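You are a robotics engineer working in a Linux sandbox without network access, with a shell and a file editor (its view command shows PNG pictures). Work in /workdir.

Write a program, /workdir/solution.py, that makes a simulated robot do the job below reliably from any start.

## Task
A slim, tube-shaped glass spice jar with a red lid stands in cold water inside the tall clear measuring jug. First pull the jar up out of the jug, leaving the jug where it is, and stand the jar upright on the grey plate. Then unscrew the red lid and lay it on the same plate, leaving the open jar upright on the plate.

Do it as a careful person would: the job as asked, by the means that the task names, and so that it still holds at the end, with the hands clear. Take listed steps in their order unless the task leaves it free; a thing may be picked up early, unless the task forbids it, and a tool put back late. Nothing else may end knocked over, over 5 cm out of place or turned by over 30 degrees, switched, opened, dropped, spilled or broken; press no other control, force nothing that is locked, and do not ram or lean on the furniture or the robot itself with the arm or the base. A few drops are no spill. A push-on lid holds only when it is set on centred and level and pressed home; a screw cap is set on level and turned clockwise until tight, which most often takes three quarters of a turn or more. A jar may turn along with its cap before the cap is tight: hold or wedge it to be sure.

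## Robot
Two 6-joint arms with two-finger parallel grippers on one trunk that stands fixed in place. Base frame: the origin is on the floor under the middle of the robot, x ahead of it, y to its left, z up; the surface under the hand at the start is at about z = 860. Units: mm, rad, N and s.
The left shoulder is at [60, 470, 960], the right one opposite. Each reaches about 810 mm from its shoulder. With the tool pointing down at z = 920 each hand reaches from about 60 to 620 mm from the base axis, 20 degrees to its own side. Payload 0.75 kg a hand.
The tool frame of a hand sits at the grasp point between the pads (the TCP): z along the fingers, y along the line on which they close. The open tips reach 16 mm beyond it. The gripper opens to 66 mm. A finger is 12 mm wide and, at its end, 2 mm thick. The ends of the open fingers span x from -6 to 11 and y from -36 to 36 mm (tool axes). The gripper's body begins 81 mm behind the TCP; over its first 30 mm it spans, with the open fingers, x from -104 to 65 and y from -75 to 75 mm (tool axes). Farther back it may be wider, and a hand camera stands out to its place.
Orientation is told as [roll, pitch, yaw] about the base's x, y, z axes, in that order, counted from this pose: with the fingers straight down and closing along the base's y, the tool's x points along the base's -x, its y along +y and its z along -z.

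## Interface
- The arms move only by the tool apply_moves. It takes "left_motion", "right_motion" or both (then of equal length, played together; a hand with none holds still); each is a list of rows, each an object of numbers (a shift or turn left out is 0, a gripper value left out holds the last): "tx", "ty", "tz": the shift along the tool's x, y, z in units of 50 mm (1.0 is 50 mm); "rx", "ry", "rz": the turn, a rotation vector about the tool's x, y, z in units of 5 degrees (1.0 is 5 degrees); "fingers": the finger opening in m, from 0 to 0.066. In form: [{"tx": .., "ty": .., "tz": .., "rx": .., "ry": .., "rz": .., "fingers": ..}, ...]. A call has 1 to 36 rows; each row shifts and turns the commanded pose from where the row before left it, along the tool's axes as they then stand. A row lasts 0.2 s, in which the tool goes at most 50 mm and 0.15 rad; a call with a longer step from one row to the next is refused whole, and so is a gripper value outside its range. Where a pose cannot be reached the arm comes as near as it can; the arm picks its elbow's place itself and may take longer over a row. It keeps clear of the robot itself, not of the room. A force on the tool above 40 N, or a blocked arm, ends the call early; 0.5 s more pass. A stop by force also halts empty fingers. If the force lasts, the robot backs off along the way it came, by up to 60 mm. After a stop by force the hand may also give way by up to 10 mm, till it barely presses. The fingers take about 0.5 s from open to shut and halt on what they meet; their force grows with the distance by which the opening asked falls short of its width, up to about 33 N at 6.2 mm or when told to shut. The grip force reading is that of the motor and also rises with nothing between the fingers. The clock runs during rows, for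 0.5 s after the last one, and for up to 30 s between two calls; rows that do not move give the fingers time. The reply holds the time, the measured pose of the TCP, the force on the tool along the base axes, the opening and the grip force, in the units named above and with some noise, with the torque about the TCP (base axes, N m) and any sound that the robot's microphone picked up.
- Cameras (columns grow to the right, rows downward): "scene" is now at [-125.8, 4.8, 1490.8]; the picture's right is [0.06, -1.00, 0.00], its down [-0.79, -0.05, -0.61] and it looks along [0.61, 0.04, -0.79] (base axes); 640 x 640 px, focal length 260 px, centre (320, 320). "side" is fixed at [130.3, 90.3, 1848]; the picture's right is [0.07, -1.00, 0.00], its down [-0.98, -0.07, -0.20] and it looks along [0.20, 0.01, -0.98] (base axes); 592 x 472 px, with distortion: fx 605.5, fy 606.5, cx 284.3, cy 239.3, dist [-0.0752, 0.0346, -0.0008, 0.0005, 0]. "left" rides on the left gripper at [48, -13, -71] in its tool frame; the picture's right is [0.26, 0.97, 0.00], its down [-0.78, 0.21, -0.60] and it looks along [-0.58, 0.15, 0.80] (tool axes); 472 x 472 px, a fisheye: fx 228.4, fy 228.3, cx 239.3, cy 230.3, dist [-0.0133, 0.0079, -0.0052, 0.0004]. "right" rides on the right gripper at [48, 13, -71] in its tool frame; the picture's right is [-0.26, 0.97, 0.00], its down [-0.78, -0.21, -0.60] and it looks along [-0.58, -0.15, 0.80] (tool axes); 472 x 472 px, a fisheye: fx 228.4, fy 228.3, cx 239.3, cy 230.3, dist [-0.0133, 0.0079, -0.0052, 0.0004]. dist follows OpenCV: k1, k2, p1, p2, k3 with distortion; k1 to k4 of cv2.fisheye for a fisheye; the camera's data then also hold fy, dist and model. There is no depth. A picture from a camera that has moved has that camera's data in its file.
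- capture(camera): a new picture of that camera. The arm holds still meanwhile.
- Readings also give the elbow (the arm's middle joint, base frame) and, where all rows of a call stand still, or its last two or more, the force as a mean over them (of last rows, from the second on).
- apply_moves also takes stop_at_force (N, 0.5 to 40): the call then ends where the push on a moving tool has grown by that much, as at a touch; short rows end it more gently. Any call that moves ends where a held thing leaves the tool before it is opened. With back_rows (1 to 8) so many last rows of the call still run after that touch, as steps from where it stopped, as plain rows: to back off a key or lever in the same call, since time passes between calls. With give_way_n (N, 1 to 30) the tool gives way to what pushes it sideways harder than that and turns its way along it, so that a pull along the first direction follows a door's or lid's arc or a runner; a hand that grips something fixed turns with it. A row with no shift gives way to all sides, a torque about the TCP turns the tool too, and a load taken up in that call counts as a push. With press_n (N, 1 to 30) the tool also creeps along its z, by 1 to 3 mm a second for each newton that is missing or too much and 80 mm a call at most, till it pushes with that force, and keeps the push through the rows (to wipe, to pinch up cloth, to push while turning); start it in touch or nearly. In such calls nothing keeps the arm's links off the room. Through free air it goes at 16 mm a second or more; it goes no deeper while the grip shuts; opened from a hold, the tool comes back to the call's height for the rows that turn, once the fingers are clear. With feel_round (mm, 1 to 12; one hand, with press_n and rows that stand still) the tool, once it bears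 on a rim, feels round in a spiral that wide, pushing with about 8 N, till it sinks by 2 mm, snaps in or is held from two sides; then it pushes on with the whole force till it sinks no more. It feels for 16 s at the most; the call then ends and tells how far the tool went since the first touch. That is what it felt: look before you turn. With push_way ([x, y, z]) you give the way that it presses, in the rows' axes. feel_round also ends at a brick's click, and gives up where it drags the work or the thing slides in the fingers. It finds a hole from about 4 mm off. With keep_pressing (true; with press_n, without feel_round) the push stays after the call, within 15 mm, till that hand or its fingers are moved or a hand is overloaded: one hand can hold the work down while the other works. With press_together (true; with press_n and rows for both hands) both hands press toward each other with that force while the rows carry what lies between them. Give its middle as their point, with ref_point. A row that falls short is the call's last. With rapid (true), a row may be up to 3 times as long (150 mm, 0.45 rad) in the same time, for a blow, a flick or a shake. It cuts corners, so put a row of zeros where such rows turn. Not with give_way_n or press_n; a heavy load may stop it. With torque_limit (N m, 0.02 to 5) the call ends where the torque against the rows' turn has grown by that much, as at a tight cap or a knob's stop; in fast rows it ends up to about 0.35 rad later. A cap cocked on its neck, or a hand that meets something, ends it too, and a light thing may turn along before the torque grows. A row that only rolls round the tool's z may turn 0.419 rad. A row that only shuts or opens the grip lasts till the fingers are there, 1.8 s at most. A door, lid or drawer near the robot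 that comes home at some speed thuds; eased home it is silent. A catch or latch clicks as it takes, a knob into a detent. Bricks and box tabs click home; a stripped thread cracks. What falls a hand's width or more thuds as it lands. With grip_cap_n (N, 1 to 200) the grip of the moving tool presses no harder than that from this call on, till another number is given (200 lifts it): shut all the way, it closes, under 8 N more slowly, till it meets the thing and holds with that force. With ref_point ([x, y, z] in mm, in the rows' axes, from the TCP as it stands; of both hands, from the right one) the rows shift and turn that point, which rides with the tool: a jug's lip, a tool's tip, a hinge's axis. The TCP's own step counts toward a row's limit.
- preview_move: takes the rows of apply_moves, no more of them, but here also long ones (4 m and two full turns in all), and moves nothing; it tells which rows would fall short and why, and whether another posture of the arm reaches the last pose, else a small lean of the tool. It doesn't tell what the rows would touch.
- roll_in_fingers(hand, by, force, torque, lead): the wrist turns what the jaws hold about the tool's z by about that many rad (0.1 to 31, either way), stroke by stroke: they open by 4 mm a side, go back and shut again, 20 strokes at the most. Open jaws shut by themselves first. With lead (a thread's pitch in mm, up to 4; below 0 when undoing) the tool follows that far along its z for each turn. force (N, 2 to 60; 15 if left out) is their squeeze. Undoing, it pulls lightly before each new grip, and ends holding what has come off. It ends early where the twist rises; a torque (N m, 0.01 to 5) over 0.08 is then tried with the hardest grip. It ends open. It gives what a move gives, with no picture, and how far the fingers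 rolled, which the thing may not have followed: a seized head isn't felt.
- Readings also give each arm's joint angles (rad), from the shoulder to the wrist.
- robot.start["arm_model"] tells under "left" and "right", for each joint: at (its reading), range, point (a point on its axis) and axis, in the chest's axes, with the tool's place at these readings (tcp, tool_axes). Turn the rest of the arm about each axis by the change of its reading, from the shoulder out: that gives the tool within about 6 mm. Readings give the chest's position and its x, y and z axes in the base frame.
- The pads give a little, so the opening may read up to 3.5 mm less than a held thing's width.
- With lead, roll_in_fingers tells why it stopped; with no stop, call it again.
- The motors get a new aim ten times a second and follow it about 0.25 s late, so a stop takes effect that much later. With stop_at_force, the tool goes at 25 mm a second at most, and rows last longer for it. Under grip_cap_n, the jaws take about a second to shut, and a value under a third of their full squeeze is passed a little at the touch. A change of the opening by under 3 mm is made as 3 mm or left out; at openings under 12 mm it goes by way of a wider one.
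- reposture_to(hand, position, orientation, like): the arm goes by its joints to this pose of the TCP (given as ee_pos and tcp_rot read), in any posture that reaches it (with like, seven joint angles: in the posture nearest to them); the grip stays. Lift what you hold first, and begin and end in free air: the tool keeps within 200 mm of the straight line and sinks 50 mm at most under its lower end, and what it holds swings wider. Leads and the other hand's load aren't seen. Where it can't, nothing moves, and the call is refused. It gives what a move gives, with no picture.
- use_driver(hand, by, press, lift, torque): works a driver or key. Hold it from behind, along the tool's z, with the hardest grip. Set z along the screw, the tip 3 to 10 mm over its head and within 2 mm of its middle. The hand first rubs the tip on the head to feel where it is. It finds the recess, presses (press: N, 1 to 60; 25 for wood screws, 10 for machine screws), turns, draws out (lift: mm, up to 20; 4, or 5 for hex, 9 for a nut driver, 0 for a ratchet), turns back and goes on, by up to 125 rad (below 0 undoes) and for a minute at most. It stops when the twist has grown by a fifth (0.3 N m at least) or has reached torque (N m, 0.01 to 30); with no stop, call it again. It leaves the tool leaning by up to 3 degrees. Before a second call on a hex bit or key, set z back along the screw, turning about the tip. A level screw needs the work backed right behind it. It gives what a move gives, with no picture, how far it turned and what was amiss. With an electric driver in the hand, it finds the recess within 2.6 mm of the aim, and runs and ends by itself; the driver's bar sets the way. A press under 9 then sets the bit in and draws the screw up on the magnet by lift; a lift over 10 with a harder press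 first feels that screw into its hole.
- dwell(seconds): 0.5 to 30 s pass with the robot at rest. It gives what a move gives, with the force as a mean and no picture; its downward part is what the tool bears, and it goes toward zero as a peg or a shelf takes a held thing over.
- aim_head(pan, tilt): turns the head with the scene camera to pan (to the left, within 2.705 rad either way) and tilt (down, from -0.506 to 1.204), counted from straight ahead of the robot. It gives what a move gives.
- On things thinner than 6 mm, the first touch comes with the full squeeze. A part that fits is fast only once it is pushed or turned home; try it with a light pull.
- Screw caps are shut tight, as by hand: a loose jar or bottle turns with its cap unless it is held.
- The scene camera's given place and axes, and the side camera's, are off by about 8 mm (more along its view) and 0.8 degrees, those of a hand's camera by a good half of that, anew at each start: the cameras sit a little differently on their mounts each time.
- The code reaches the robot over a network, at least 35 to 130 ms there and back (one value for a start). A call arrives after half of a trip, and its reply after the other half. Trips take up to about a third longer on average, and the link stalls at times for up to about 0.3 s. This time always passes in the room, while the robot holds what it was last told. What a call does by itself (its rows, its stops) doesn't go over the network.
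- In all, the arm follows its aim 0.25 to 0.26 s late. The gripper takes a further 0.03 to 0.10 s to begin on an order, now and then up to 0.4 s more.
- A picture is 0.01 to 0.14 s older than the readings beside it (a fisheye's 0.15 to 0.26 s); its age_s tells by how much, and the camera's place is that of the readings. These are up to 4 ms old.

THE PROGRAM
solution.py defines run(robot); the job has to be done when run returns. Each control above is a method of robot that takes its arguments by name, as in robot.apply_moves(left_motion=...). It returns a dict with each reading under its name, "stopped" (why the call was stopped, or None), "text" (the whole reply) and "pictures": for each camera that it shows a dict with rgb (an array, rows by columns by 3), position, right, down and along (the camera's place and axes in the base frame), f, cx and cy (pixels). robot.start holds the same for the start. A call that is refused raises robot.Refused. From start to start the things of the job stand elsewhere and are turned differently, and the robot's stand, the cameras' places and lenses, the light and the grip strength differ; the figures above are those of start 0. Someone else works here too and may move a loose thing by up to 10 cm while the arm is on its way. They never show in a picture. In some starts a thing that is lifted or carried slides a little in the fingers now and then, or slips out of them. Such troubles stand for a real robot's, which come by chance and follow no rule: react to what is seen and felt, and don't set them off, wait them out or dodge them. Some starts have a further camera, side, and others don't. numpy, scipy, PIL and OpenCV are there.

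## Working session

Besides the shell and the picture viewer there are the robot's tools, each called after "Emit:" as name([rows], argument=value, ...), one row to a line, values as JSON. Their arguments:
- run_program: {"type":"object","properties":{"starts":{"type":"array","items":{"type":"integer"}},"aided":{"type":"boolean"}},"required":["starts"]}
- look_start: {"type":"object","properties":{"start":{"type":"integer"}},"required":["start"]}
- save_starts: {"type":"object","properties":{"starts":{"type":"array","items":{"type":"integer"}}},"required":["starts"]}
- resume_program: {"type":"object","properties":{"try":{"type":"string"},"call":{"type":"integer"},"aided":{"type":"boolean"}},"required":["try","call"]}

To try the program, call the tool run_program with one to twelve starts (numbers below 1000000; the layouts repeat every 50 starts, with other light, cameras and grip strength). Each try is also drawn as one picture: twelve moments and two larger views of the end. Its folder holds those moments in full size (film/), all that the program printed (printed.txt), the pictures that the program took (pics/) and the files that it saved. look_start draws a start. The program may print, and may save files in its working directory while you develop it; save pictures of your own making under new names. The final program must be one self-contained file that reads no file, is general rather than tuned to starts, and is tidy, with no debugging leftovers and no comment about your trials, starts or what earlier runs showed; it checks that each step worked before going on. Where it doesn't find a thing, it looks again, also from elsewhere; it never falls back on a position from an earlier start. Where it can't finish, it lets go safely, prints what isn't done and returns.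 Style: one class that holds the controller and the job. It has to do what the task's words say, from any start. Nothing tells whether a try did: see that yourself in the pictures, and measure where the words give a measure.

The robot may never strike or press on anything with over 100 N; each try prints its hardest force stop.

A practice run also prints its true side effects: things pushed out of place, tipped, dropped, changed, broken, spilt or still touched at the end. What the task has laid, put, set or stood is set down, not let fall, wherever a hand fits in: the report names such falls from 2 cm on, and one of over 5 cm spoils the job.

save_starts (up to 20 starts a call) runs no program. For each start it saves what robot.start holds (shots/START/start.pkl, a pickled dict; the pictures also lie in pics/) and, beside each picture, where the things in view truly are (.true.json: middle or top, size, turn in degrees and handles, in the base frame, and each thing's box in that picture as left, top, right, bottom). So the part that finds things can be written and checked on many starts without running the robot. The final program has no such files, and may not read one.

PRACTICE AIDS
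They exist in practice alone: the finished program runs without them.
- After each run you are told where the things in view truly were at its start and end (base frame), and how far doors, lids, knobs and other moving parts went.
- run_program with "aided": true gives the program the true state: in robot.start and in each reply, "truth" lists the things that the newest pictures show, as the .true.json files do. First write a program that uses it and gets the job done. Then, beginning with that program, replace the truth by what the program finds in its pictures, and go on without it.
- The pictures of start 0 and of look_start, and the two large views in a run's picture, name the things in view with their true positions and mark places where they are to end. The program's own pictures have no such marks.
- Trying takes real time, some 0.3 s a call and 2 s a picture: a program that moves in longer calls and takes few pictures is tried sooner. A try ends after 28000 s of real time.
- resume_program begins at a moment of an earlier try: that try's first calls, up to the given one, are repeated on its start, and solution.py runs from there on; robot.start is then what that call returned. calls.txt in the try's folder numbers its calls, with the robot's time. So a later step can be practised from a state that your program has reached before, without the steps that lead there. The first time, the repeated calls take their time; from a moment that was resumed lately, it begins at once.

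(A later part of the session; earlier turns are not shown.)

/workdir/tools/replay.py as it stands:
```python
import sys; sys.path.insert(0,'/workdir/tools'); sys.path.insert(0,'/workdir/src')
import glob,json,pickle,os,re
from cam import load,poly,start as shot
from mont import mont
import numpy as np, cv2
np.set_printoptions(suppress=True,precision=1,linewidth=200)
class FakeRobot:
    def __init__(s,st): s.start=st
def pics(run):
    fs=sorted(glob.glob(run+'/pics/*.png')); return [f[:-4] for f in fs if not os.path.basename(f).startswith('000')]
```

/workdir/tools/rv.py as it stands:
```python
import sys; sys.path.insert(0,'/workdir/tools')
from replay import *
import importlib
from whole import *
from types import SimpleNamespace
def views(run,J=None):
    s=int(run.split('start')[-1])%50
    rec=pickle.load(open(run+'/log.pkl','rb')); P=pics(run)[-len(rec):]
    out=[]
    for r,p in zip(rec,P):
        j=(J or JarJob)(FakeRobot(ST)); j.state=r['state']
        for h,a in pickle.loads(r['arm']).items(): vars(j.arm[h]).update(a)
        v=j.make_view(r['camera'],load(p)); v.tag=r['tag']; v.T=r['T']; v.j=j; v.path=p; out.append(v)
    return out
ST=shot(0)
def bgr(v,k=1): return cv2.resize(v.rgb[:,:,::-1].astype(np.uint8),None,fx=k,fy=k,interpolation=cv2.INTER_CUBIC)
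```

```bash
cd /workdir && cut -c1-230 runs/012_start0/log.txt
```

```text
== MARK prepare call 0 t 0.0
cal left True [ 48.2 -19.3 -76.6]
cal right True [ 53.    8.3 -73.7]
== MARK stand_jar call 4 t 7.5
  look #0 scene lid [381 200 958] t0 y-90 | jar [381 200 914] t0 y-90
     plate scene [391.7   6.4 861.7] normal [ 0.2 -0. ] [0.88, 0.0, 0.0, 0.0] true [384.0, -5.0, 870.0]
  look #1 scene lid [381 200 958] t0 y-90 | jar [381 200 914] t0 y-90
     red scene [1016.4 -407.7  968.9] [0. 0.] -> [1014.9 -408.   967.9] [ 0. -0.] 0.95
     red scene [850.7  40.3 966.3] [0. 0.] -> [843.5  35.3 965.3] [-0.  0.] 0.53
     red scene [385.6 208.9 969.2] [0. 0.] -> [409.  217.6 940.2] [ 0. -0.] 1.00
   settle l [ 411.9  215.5 1077. ] [1.1 0.5 5.5] lead [-1.1 -0.5 -5.5]
  look #2 left lid [381 200 958] t0 y-90 | jar [381 200 914] t0 y-90
     red left [383.3 203.4 966.8] [0. 0.] -> [385.  201.9 957.2] [0. 0.] 0.90
     red left [ 957.6 -350.7  968.5] [0. 0.] -> [ 957.6 -350.7  968.5] [0. 0.] 0.00
   settle l [ 387.8  199.6 1025.7] [ 0.3 -0.2  1. ] lead [-1.4 -0.3 -6.5]
  look #3 left lid [381 200 958] t0 y-90 | jar [381 200 914] t0 y-90
     red left [386.8 198.9 958.4] [0. 0.] -> [383.8 200.6 966.1] [ 0. -0.] 0.83
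   settle l [386.5 198.3 992.6] [ 1.7 -0.   0.8] lead [-3.1 -0.2 -7.3]
  look #4 left lid [381 200 958] t0 y-90 | jar [381 200 914] t0 y-90
     red left [382.2 199.2 965.6] [0. 0.] -> [383.2 199.  965.5] [-0. -0.] 0.92
   settle l [385.9 196.7 986. ] [-1.3  0.6 -1.5] [ 0.4 -0.5  0.6] lead [-2.1 -0.3 -6.4]
  look #5 left lid [381 200 958] t0 y-90 | jar [381 200 914] t0 y-90
     red left [382.4 199.3 965. ] [0. 0.] -> [383.2 198.6 965.2] [-0. -0.] 0.90
   settle l [385.9 196.3 969.7] [-0.   0.3  0.6] lead [-2.1 -0.6 -7.1]
  look #6 left lid [381 200 958] t0 y-90 | jar [381 200 914] t0 y-90
     red left [382.8 197.7 965.2] [0. 0.] -> [382.3 198.8 966.2] [-0.  0.] 0.91
   grip left 26.7 [385.6 196.1 969.6] z [  5.6  -4.7 -56.8] F [-5.0, 5.5, 2.2] T [-0.2, -0.24, 0.0] op 37.3 33.1 q [0.7, 0.173, 0.0, 1.66, 0.0, 1.182, -0.002]
   settle l [ 385.6  196.1 1139.4] [-1.7  0.8 -1.7] lead [-0.4 -1.4 -5.4]
  look #7 left lid [ 380  200 1127] t0 y-91 | jar [ 380  200 1082] t0 y-91
     red left [ 379.9  200.  1133.8] [ 0.2 -0.2] -> [ 380.9  199.8 1135. ] [ 0.2 -0.2] 0.76
  look #8 scene lid [ 380  200 1127] t0 y-91 | jar [ 380  200 1082] t0 y-91
     plate scene [391.6   6.4 861.8] normal [ 0.2 -0. ] [0.89, 0.0, 0.0, 0.0] true [384.0, -5.0, 870.0]
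   settle l [ 367.4   39.7 1047.6] [ 0.9  0.2 -3. ] lead [-1.3 -1.6 -2.5]
  look #9 left lid [ 366   45 1033] t2 y-105 | jar [367  43 989] t2 y-105
     plate left [387.9  -8.7 866. ] normal [-0.4 -1.5] [0.52, 0.0, 0.0, 0.0] true [384.0, -5.0, 870.0]
   settle l [377.8   5.5 999.5] [ 1.2 -1.1  2.3] [ 0.   0.6 -2.7] [-0.8 -0.9  0.4] lead [-1.8 -0.1 -2.3]
  look #10 left lid [375  10 988] t5 y-106 | jar [378   7 943] t5 y-106
     plate left [383.8  -3.5 866.1] normal [-1.6  1.8] [0.6, 0.0, 0.0, 0.0] true [384.0, -5.0, 870.0]
   settle l [376.7   6.4 999.8] [0.2 0.5 1. ] lead [-2.  -0.6 -3.3]
   before left 50.4 [378.2   3.9 973.1] z [  5.1  -7.5 -56.6] F [-13.5, 19.7, -4.1] T [-0.36, -0.25, -0.02] op 37.3 33.5 q [0.981, 0.646, 0.0, 0.906, -0.026, 1.407, 0.009]
   let go left 51.6 [378.6   3.9 971.4] z [  5.   -7.3 -56.6] F [-3.5, 6.7, 1.3] T [0.2, 0.19, -0.01] op 66.0 0.2 q [0.981, 0.649, 0.0, 0.906, -0.028, 1.408, 0.009]
   settle r [ 385.7   -0.8 1078.6] [-2.9  2.3  3.1] lead [ 2.9 -2.3 -3.1]
  look #11 right lid [380   7 961] t0 y-106 | jar [380   7 916] t0 y-106
     plate right [388.2   3.  867.5] normal [ 0.1 -0.3] [0.4, 0.07, 0.0, 0.06] true [384.0, -5.0, 870.0]
     red right [383.   12.9 972.4] [0. 0.] -> [382.7  14.2 969.9] [0. 0.] 0.93
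== MARK hold_jar call 37 t 60.8
   settle r [ 384.5   16.9 1039.4] [ 0.6 -0.9 -0.9] lead [ 2.3 -1.4 -2.3]
  look #12 right lid [380   7 961] t0 y-106 | jar [380   7 916] t0 y-106
     red right [381.4  14.3 969.5] [0. 0.] -> [380.2  13.7 969.5] [-0. -0.] 0.92
   settle r [382.   16.5 996.8] [ 1.2 -0.5 -0.5] lead [ 1.1 -0.9 -1.7]
  look #13 right lid [380   7 961] t0 y-106 | jar [380   7 916] t0 y-106
     red right [378.2  14.6 969. ] [0. 0.] -> [378.4  13.7 969.3] [ 0. -0.] 0.95
   settle r [380.2  16.5 990.6] [-1.4 -0.2  1. ] lead [ 2.5 -0.7 -2.7]
  look #14 right lid [380   7 961] t0 y-106 | jar [380   7 916] t0 y-106
     red right [378.6  12.6 968.4] [0. 0.] -> [378.   13.4 969.3] [-0. -0.] 0.88
   settle r [379.8  16.2 974.7] [ 0.9  1.4 -0.3] lead [ 1.6 -2.1 -2.5]
  look #15 right lid [380   7 961] t0 y-106 | jar [380   7 916] t0 y-106
     red right [377.5  13.1 968.5] [0. 0.] -> [377.   13.5 969.8] [ 0. -0.] 0.91
   grip right 75.4 [380.7  17.2 974. ] z [ 11.6  17.8 -53.2] F [6.5, 11.4, 13.2] T [-0.49, 0.47, 0.0] op 38.0 32.3 q [0.986, 0.559, 0.0, 1.089, 0.007, 1.11, -0.002]
   settle r [ 368.9   -0.7 1139.1] [-1.5 -0.  -1. ] lead [ 3.2 -2.1 -1.5]
  look #16 right lid [ 369   -9 1123] t11 y-105 | jar [ 373   -2 1079] t11 y-105
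     red right [ 365.7   -5.  1132.6] [-6.1 -9.2] -> [ 364.8   -5.2 1133.8] [-6.1 -9.2] 0.93
   settle r [ 198.2  -54.3 1063.2] [ 1.5 -1.1 -0.1] lead [ 1.7 -1.  -1.4]
  look #17 right lid [ 203  -65 1053] t3 y-57 | jar [ 202  -63 1008] t3 y-57
     red right [ 202.5  -61.6 1059. ] [-0.6 -0.2] -> [ 201.4  -61.8 1060.6] [-0.6 -0.2] 0.90
   settle l [180.2  20.5 993.9] [ 0.7  3.5 -4.9] [-0.7 -0.1  0.3] lead [-0.1 -3.4  4.6]
  look #18 left lid [ 203  -66 1050] t2 y-58 | jar [ 202  -65 1005] t2 y-58
     red left [ 182.6  -71.  1056.2] [-2.2 -2.4] -> [ 184.7  -75.  1059.9] [-2.1 -0.6] 0.83
   settle l [176.9 -30.5 992. ] [ 0.7 -0.1 -1. ] lead [-0.7 -3.3  5.7]
  look #19 left lid [ 203  -66 1049] t2 y-58 | jar [ 202  -65 1005] t2 y-58
     red left [ 185.7  -74.1 1060.5] [-2.3 -0.4] -> [ 185.7  -75.2 1059.6] [-1.2 -3.5] 0.77
   settle l [187.1 -71.1 990.4] [ 0.7 -0.3 -1.5] lead [-1.4 -3.   7.1]
   grip left 101.5 [188.2 -71.6 988.5] z [ 13.7 -55.4  -5.1] F [-0.1, 10.8, 3.6] T [-0.08, -0.13, -0.24] op 40.3 33.2 q [1.342, 0.325, 0.0, 2.063, 0.017, -0.728, -0.054]
   before right 101.5 [ 199.3  -56.6 1059.3] z [ -5.4  20.1 -53.4] F [-1.4, -3.3, 0.5] T [0.3, 0.08, 0.08] op 38.0 33.4 q [1.138, 0.059, 0.0, 1.548, 0.251, 1.25, -0.74]
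   let go right 102.7 [ 199.5  -56.5 1059.5] z [ -5.5  20.2 -53.3] F [-3.1, -4.5, -1.2] T [-0.04, -0.12, -0.02] op 55.8 0.0 q [1.136, 0.059, 0.0, 1.548, 0.255, 1.25, -0.744]
   settle r [ 199.   -60.2 1067.2] [-0.5 -0.1  1.2] lead [ 2.2 -0.9 -2.6]
  look #20 right lid [ 201  -67 1048] t2 y-57 | jar [ 200  -66 1003] t2 y-57
     red right [ 200.8  -64.8 1054.3] [-0.3  0.4] -> [ 200.6  -63.6 1055.2] [-0.3  0.4] 0.87
== MARK unscrew call 64 t 105.2
   settle r [ 200.2  -64.  1074.7] [-0.1  0.4 -0.6] lead [ 2.3 -1.3 -1.9]
  look #21 right lid [ 200  -68 1047] t2 y-57 | jar [ 199  -66 1002] t2 y-57
     red right [ 200.9  -60.7 1052.8] [-0.3  0.4] -> [ 200.9  -61.1 1053.6] [-0.3  0.4] 0.90
   settle r [ 200.9  -61.1 1056.6] [ 0.8  0.1 -0.6] lead [ 1.5 -1.4 -1.4]
  look #22 right lid [ 200  -68 1047] t2 y-57 | jar [ 199  -66 1002] t2 y-57
     red right [ 200.7  -61.9 1054.2] [-0.3  0.4] -> [ 200.1  -60.4 1054.2] [-0.3  0.4] 0.92
   grip right 117.6 [ 201.2  -61.1 1055.6] z [  0.1  -0.6 -57.3] F [-1.4, -0.4, 3.4] T [0.11, -0.03, -0.04] op 37.3 32.9 q [1.239, 0.258, 0.0, 1.243, -0.002, 1.644, 2.749]
  look #23 right lid [ 203  -69 1086] t2 y104 | jar [198 -66 999] t5 y-50
     red right [ 201.5  -63.5 1093.1] [0.1 1.4] -> [ 202.3  -62.8 1093.9] [0.1 1.4] 0.76
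== MARK lay_lid call 75 t 135.7
  look #24 scene lid [ 203  -69 1086] t2 y104 | jar [198 -66 999] t5 y-50
     plate scene None normal [-0.1 -0. ] [0.0, 0.0, 0.0, 0.0] true [384.0, -5.0, 870.0]
  look #25 side lid [ 203  -69 1086] t2 y104 | jar [198 -66 999] t5 y-50
     plate side [381.4   2.  865.1] normal [ 0. -0.] [0.86, 0.0, 0.0, 0.0] true [384.0, -5.0, 870.0]
   settle r [ 357.4  -32.9 1049.6] [0.3 0.2 1.5] lead [ 1.2 -1.6 -2.8]
  look #26 right lid [ 359  -37 1040] t9 y88 | jar [198 -66 998] t5 y-50
     plate right [387.3   0.  865.8] normal [-2.6  1.4] [0.62, 0.0, 0.0, 0.0] true [384.0, -5.0, 870.0]
   settle r [369.5 -25.2 913.5] [ 1.  -0.6 -0.8] lead [ 0.1 -0.9 -2.1]
  look #27 right lid [372 -32 903] t2 y87 | jar [198 -65 998] t5 y-50
     plate right [385.1   0.1 865.8] normal [-1.3 -0.1] [0.53, 0.26, 0.0, 0.0] true [384.0, -5.0, 870.0]
   settle r [367.4 -25.1 913.4] [-0.5 -0.2 -2. ] [2.3 0.8 2.3] [-1.5 -1.  -1. ] [0.2 0.8 1.3] lead [-0.3 -1.5 -2.8]
   before right 158.8 [367.5 -25.3 886.3] z [  0.3   0.3 -57.3] F [-11.0, -14.7, 2.0] T [0.43, -0.21, 0.02] op 37.3 33.3 q [0.99, 0.714, 0.0, 1.066, -0.068, 1.335, 0.037]
   let go right 160.0 [367.6 -26.5 882.2] z [ -0.   -0.2 -57.3] F [-5.1, -7.1, 1.6] T [0.31, -0.21, 0.03] op 66.0 0.1 q [0.99, 0.721, 0.0, 1.066, -0.068, 1.337, 0.038]
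   settle r [ 387.     2.8 1078.5] [-4.1 -0.9 -1.6] lead [ 3.8 -0.6 -1.1]
  look #28 right lid [369 -32 875] t0 y87 | jar [199 -65 998] t5 y-50
     plate right [385.3   2.7 867.5] normal [ 3.  -1.7] [0.69, 0.0, 0.03, 0.04] true [384.0, -5.0, 870.0]
     red right [367.3 -24.8 885.3] [0. 0.] -> [367.3 -23.6 883.5] [-0.  0.] 0.98
     red right [810.9 -40.9 882.1] [0. 0.] -> [813.5 -40.8 881.6] [ 0. -0.] 0.55
== MARK stand_open_jar call 91 t 166.1
   settle r [ 199.   -61.8 1076.4] [ 1.8 -0.5  0.8] [0.2 0.7 0.2] lead [ 1.8 -0.7 -2.1]
   settle r [ 199.3  -62.2 1021.4] [ 0.8 -1.2 -0.5] lead [ 1.   0.5 -1.6]
  look #29 right lid [369 -32 875] t0 y87 | jar [199 -65 998] t5 y-50
   grip right 177.2 [ 199.3  -63.2 1019.2] z [ -5.6  19.7 -53.5] F [-0.3, -0.2, 6.1] T [-0.4, 0.08, 0.24] op 41.6 32.6 q [1.134, 0.052, 0.0, 1.691, 0.255, 1.115, -0.784]
   before left 177.2 [186.9 -72.7 982.1] z [ 13.1 -55.5  -5.9] F [0.8, 0.3, 0.7] T [-0.26, 0.01, -0.11] op 39.3 29.6 q [1.342, 0.337, 0.0, 2.059, 0.007, -0.719, -0.042]
   let go left 178.4 [186.8 -72.8 982.3] z [ 13.3 -55.4  -6. ] F [-0.5, 3.8, -1.9] T [-0.23, -0.07, -0.05] op 66.0 0.0 q [1.344, 0.337, 0.0, 2.059, 0.012, -0.719, -0.047]
   settle r [ 201.2  -64.  1105.1] [-2.1  0.9 -0.5] lead [ 3.1 -0.4 -1.1]
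   settle r [ 363.8  -28.2 1019.7] [1.6 0.1 0.5] lead [ 1.4 -0.5 -1.6]
  look #30 right lid [369 -32 875] t0 y87 | jar [369 -31 994] t6 y-105
     plate right [384.3  -2.2 866.4] normal [-1.1 -0.3] [0.73, 0.12, 0.0, 0.0] true [384.0, -5.0, 870.0]
     red right [367.1 -28.5 884.4] [0. 0.] -> [366.7 -28.5 884.3] [-0.  0.] 0.88
   settle r [400.2  21.8 966.5] [-0.8 -1.  -1.7] [ 0.3  0.7 -1.5] lead [ 2.  -0.3  1.7]
  look #31 right lid [369 -32 875] t0 y87 | jar [406  19 939] t7 y-105
     plate right [380.4   3.1 867.1] normal [0.8 0.4] [0.46, 0.0, 0.0, 0.0] true [384.0, -5.0, 870.0]
     red right [363.6 -21.9 885.3] [0. 0.] -> [362.4 -22.9 884.1] [-0.  0.] 0.97
   settle r [396.5  26.9 967.2] [0.  0.4 1.7] lead [ 2.  -0.7 -0. ]
   before right 210.2 [397.6  26.6 943.1] z [ 11.5  17.9 -53.2] F [-12.2, -15.5, -1.7] T [0.43, -0.18, 0.0] op 41.2 30.8 q [0.972, 0.634, 0.0, 1.068, 0.002, 1.044, -0.003]
   let go right 211.3 [398.   25.  940.4] z [ 11.4  17.2 -53.4] F [-10.6, -15.4, -1.5] T [0.39, -0.15, -0.03] op 66.0 0.0 q [0.972, 0.639, 0.0, 1.066, -0.003, 1.049, -0.003]
   settle r [ 382.2    5.8 1078.6] [-1.1  1.8  2.4] lead [ 3.1 -2.5 -2.4]
  look #32 right lid [369 -32 875] t0 y87 | jar [403  25 916] t0 y-105
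     plate right [384.    1.6 867. ] normal [ 0.5 -0. ] [0.43, 0.04, 0.0, 0.0] true [384.0, -5.0, 870.0]
     red right [366.  -25.8 884.8] [0. 0.] -> [365.9 -24.5 884. ] [-0.  0.] 1.00
== MARK finish call 116 t 216.3
  look #33 scene lid [369 -32 875] t0 y87 | jar [403  25 916] t0 y-105
  look #34 side lid [369 -32 875] t0 y87 | jar [403  25 916] t0 y-105
== MARK end call 120 t 221.4
```

```bash
cd /workdir && cat > /tmp/a.py <<'E'
import sys; sys.path.insert(0,'/workdir/tools')
from rv import *
A=views('runs/012_start0'); B=views('runs/012_start7'); C=views('runs/012_start2')
print([(i,v.tag,v.camera) for i,v in enumerate(A)][-12:])
ims=[bgr(v) for v in (A[-6],A[-5],A[-3],B[-3],B[-1],C[-1])]
cv2.imwrite('out/m.png',np.vstack([np.hstack(ims[:3]),np.hstack(ims[3:])]))
E
python3 /tmp/a.py; sed -n '/MARK lay_lid/,$p' runs/012_start7/log.txt | cut -c1-230 | head -50;  sed -n '/MARK lay_lid/,$p' runs/012_start2/log.txt | cut -c1-230 | head -30
```

```text
[(23, 'unscrew', 'right'), (24, 'lay_lid', 'scene'), (25, 'lay_lid', 'side'), (26, 'lay_lid', 'right'), (27, 'lay_lid', 'right'), (28, 'lay_lid', 'right'), (29, 'stand_open_jar', 'right'), (30, 'stand_open_jar', 'right'), (31, 'stand_open_jar', 'right'), (32, 'stand_open_jar', 'right'), (33, 'finish', 'scene'), (34, 'finish', 'side')]
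== MARK lay_lid call 101 t 194.0
  look #28 scene lid [ 197  -66 1088] t6 y27 | jar [ 192  -69 1002] t2 y-128
     plate scene None normal [-0. -0.] [0.03, 0.0, 0.0, 0.0] true [422.0, -123.0, 870.0]
  look #29 side lid [ 197  -66 1088] t6 y27 | jar [ 192  -69 1002] t2 y-128
     plate side [ 429.4 -128.3  863.7] normal [ 0. -0.] [0.96, 0.0, 0.0, 0.21] true [422.0, -123.0, 870.0]
   settle r [ 399.5 -155.3 1050.2] [ 2.2  3.5 -0.7] lead [-1.2 -4.8  2.3]
  look #30 right lid [ 404 -153 1038] t3 y-10 | jar [ 192  -69 1002] t2 y-128
     plate right [ 415.6 -116.8  864.5] normal [-1.7 -1.4] [0.49, 0.0, 0.0, 0.0] true [422.0, -123.0, 870.0]
   settle r [ 392.3 -139.2  914.1] [-1.6 -2.9  1.2] [-0.   0.7 -0.1] lead [ 0.5 -2.7  1.1]
  look #31 right lid [ 395 -140  902] t2 y-10 | jar [ 192  -69 1002] t2 y-128
     plate right [ 419.9 -115.9  866.5] normal [ 1.1 -0.2] [0.58, 0.08, 0.0, 0.01] true [422.0, -123.0, 870.0]
   settle r [ 396.6 -138.2  916. ] [-0.9 -0.2  0.2] lead [ 1.4 -2.5  0.9]
   before right 212.6 [ 396.9 -138.8  886.5] z [  0.1   0.3 -57.3] F [-9.6, -10.5, 3.9] T [0.41, -0.24, 0.03] op 37.2 29.9 q [0.803, 0.489, 0.0, 1.461, -0.066, 1.192, 0.052]
   let go right 213.9 [ 396.6 -139.   883.7] z [ -0.2  -0.1 -57.3] F [-1.8, -1.7, 3.5] T [0.07, -0.08, -0.04] op 66.0 0.1 q [0.803, 0.496, 0.0, 1.459, -0.066, 1.194, 0.052]
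   settle r [ 422.5 -113.4 1077.6] [-0.6  0.5 -0.9] lead [ 1.9 -3.1  1.8]
  look #32 right lid [ 399 -140  875] t0 y-10 | jar [ 192  -69 1002] t2 y-128
     plate right [ 428.5 -121.1  865.7] normal [ 1.1 -0.3] [0.9, 0.0, 0.0, 0.0] true [422.0, -123.0, 870.0]
     red right [ 405.9 -141.6  883.6] [0. 0.] -> [ 406.1 -140.4  883.3] [-0. -0.] 1.00
== MARK stand_open_jar call 116 t 219.9
   settle r [ 194.5  -60.6 1079.9] [-0.6 -0.5  2.2] [-0.1 -1.  -2.8] [0.1 0.7 1.5] lead [ 2.6 -2.4  0.9]
   settle r [ 194.9  -60.8 1024.9] [-0.2 -0.9 -0.9] lead [ 2.9 -1.5  1.8]
  look #33 right lid [ 399 -140  875] t0 y-10 | jar [ 192  -69 1002] t2 y-128
   grip right 233.7 [ 194.9  -61.9 1023.6] z [ -1.2   4.4 -57.1] F [0.7, 3.0, 6.6] T [-0.33, 0.0, -0.07] op 41.4 33.4 q [1.248, 0.218, 0.0, 1.408, 0.009, 1.48, -0.583]
   before left 233.7 [192.7 -68.8 977.6] z [ 13.7 -55.5  -4.3] F [1.1, 0.6, 1.5] T [-0.24, -0.02, 0.04] op 39.9 30.0 q [1.328, 0.356, 0.0, 2.077, -0.002, -0.785, 0.031]
   let go left 234.9 [192.5 -69.  977.7] z [ 13.7 -55.5  -4.3] F [1.4, 2.9, -1.2] T [0.05, -0.03, -0.07] op 65.7 0.1 q [1.332, 0.356, 0.0, 2.077, 0.003, -0.785, 0.024]
   settle r [ 197.5  -63.2 1105. ] [-0.1 -0.1  0.4] lead [ 3.  -1.4  1.4]
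   settle r [ 401.1 -146.6 1017.7] [ 2.4  2.2 -3.1] lead [ 0.7 -3.6  4.5]
  look #34 right lid [ 399 -140  875] t0 y-10 | jar [ 401 -148  989] t1 y173
     plate right [ 425.1 -113.9  868.3] normal [0.6 1.8] [0.52, 0.07, 0.04, 0.09] true [422.0, -123.0, 870.0]
     red right [581.9 -52.5 895.1] [0. 0.] -> [576.5 -47.6 902.6] [ 0. -0.] 0.58
     red right [822.5  -8.4 888.6] [0. 0.] -> [823.2  -7.9 890.6] [-0.  0.] 0.61
     red right [968.4  36.1 882.6] [0. 0.] -> [968.   35.1 883.5] [-0.  0.] 0.90
UNFINISHED Unfinished('the lid is not seen on the plate') Traceback (most recent call last):
  File "solution.py", line 906, in stages
    if go: j.mark(n); getattr(j,n)()
                      ~~~~~~~~~~~~^^
  File "solution.py", line 825, in stand_open_jar
    self.place_from_above(worker, self.beside_lid)
    ~~~~~~~~~~~~~~~~~~~~~^^^^^^^^^^^^^^^^^^^^^^^^^
  File "solution.py", line 682, in place_from_above
    spot = choose_spot(view)
  File "solution.py", line 807, in beside_lid
    raise Unfinished("the lid is not seen on the plate")
<run_path>.Unfinished: the lid is not seen on the plate

== MARK lay_lid call 92 t 170.7
  look #28 scene lid [ 202  -63 1089] t4 y23 | jar [ 196  -65 1003] t2 y-133
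     plate scene [474.3  -0.  871.1] normal [-0.3  0. ] [0.71, 0.0, 0.0, 0.14] true [459.0, 11.0, 870.0]
   settle r [ 442.5  -35.7 1052.5] [-0.1  0.7 -4.8] lead [-0.2 -2.6  4.2]
  look #29 right lid [ 446  -36 1039] t23 y-3 | jar [ 197  -65 1002] t2 y-133
     plate right [454.4  15.  862.5] normal [-2.1 -0.4] [0.79, 0.0, 0.0, 0.0] true [459.0, 11.0, 870.0]
   settle r [431.7 -12.5 908.3] [-1.8 -0.7  2.2] [1.  0.3 0.2] lead [ 0.5 -2.1  1.9]
  look #30 right lid [435 -15 899] t12 y1 | jar [ 197  -65 1002] t2 y-133
     plate right [456.1  16.7 865.8] normal [ 0.2 -0.3] [0.48, 0.08, 0.03, 0.0] true [459.0, 11.0, 870.0]
   settle r [433.2 -10.9 911.6] [-0.   0.4  0. ] lead [ 0.6 -2.6  1.8]
   before right 188.8 [433.8 -11.9 887.6] z [  6.1   7.3 -56.5] F [-17.2, -21.6, 2.0] T [0.29, -0.22, 0.01] op 37.4 33.2 q [0.911, 0.805, 0.0, 0.906, -0.077, 1.248, 0.033]
   let go right 190.0 [433.9 -13.5 883.2] z [  5.7   6.8 -56.6] F [-13.6, -17.1, 0.5] T [0.3, -0.27, 0.06] op 66.0 0.1 q [0.909, 0.813, 0.0, 0.904, -0.077, 1.255, 0.031]
   settle r [ 457.9   18.8 1079.3] [-0.1  0.7 -1.9] lead [ 0.6 -3.3  3.7]
  look #31 right lid [437 -14 875] t0 y1 | jar [ 197  -65 1002] t2 y-133
     plate right [459.   16.  865.1] normal [0.4 0.1] [0.49, 0.0, 0.0, 0.06] true [459.0, 11.0, 870.0]
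     red right [886.3 -62.4 876.4] [0. 0.] -> [878.6 -62.  879.1] [ 0. -0.] 0.57
UNFINISHED Unfinished("the lid is not seen over the plate's floor") Traceback (most recent call last):
  File "solution.py", line 906, in stages
    if go: j.mark(n); getattr(j,n)()
                      ~~~~~~~~~~~~^^
  File "solution.py", line 802, in lay_lid
    self.inspect(hand, LID_HEIGHT)
    ~~~~~~~~~~~~^^^^^^^^^^^^^^^^^^
  File "solution.py", line 717, in inspect
    raise Unfinished("the lid is not seen over the plate's floor")
<run_path>.Unfinished: the lid is not seen over the plate's floor
```

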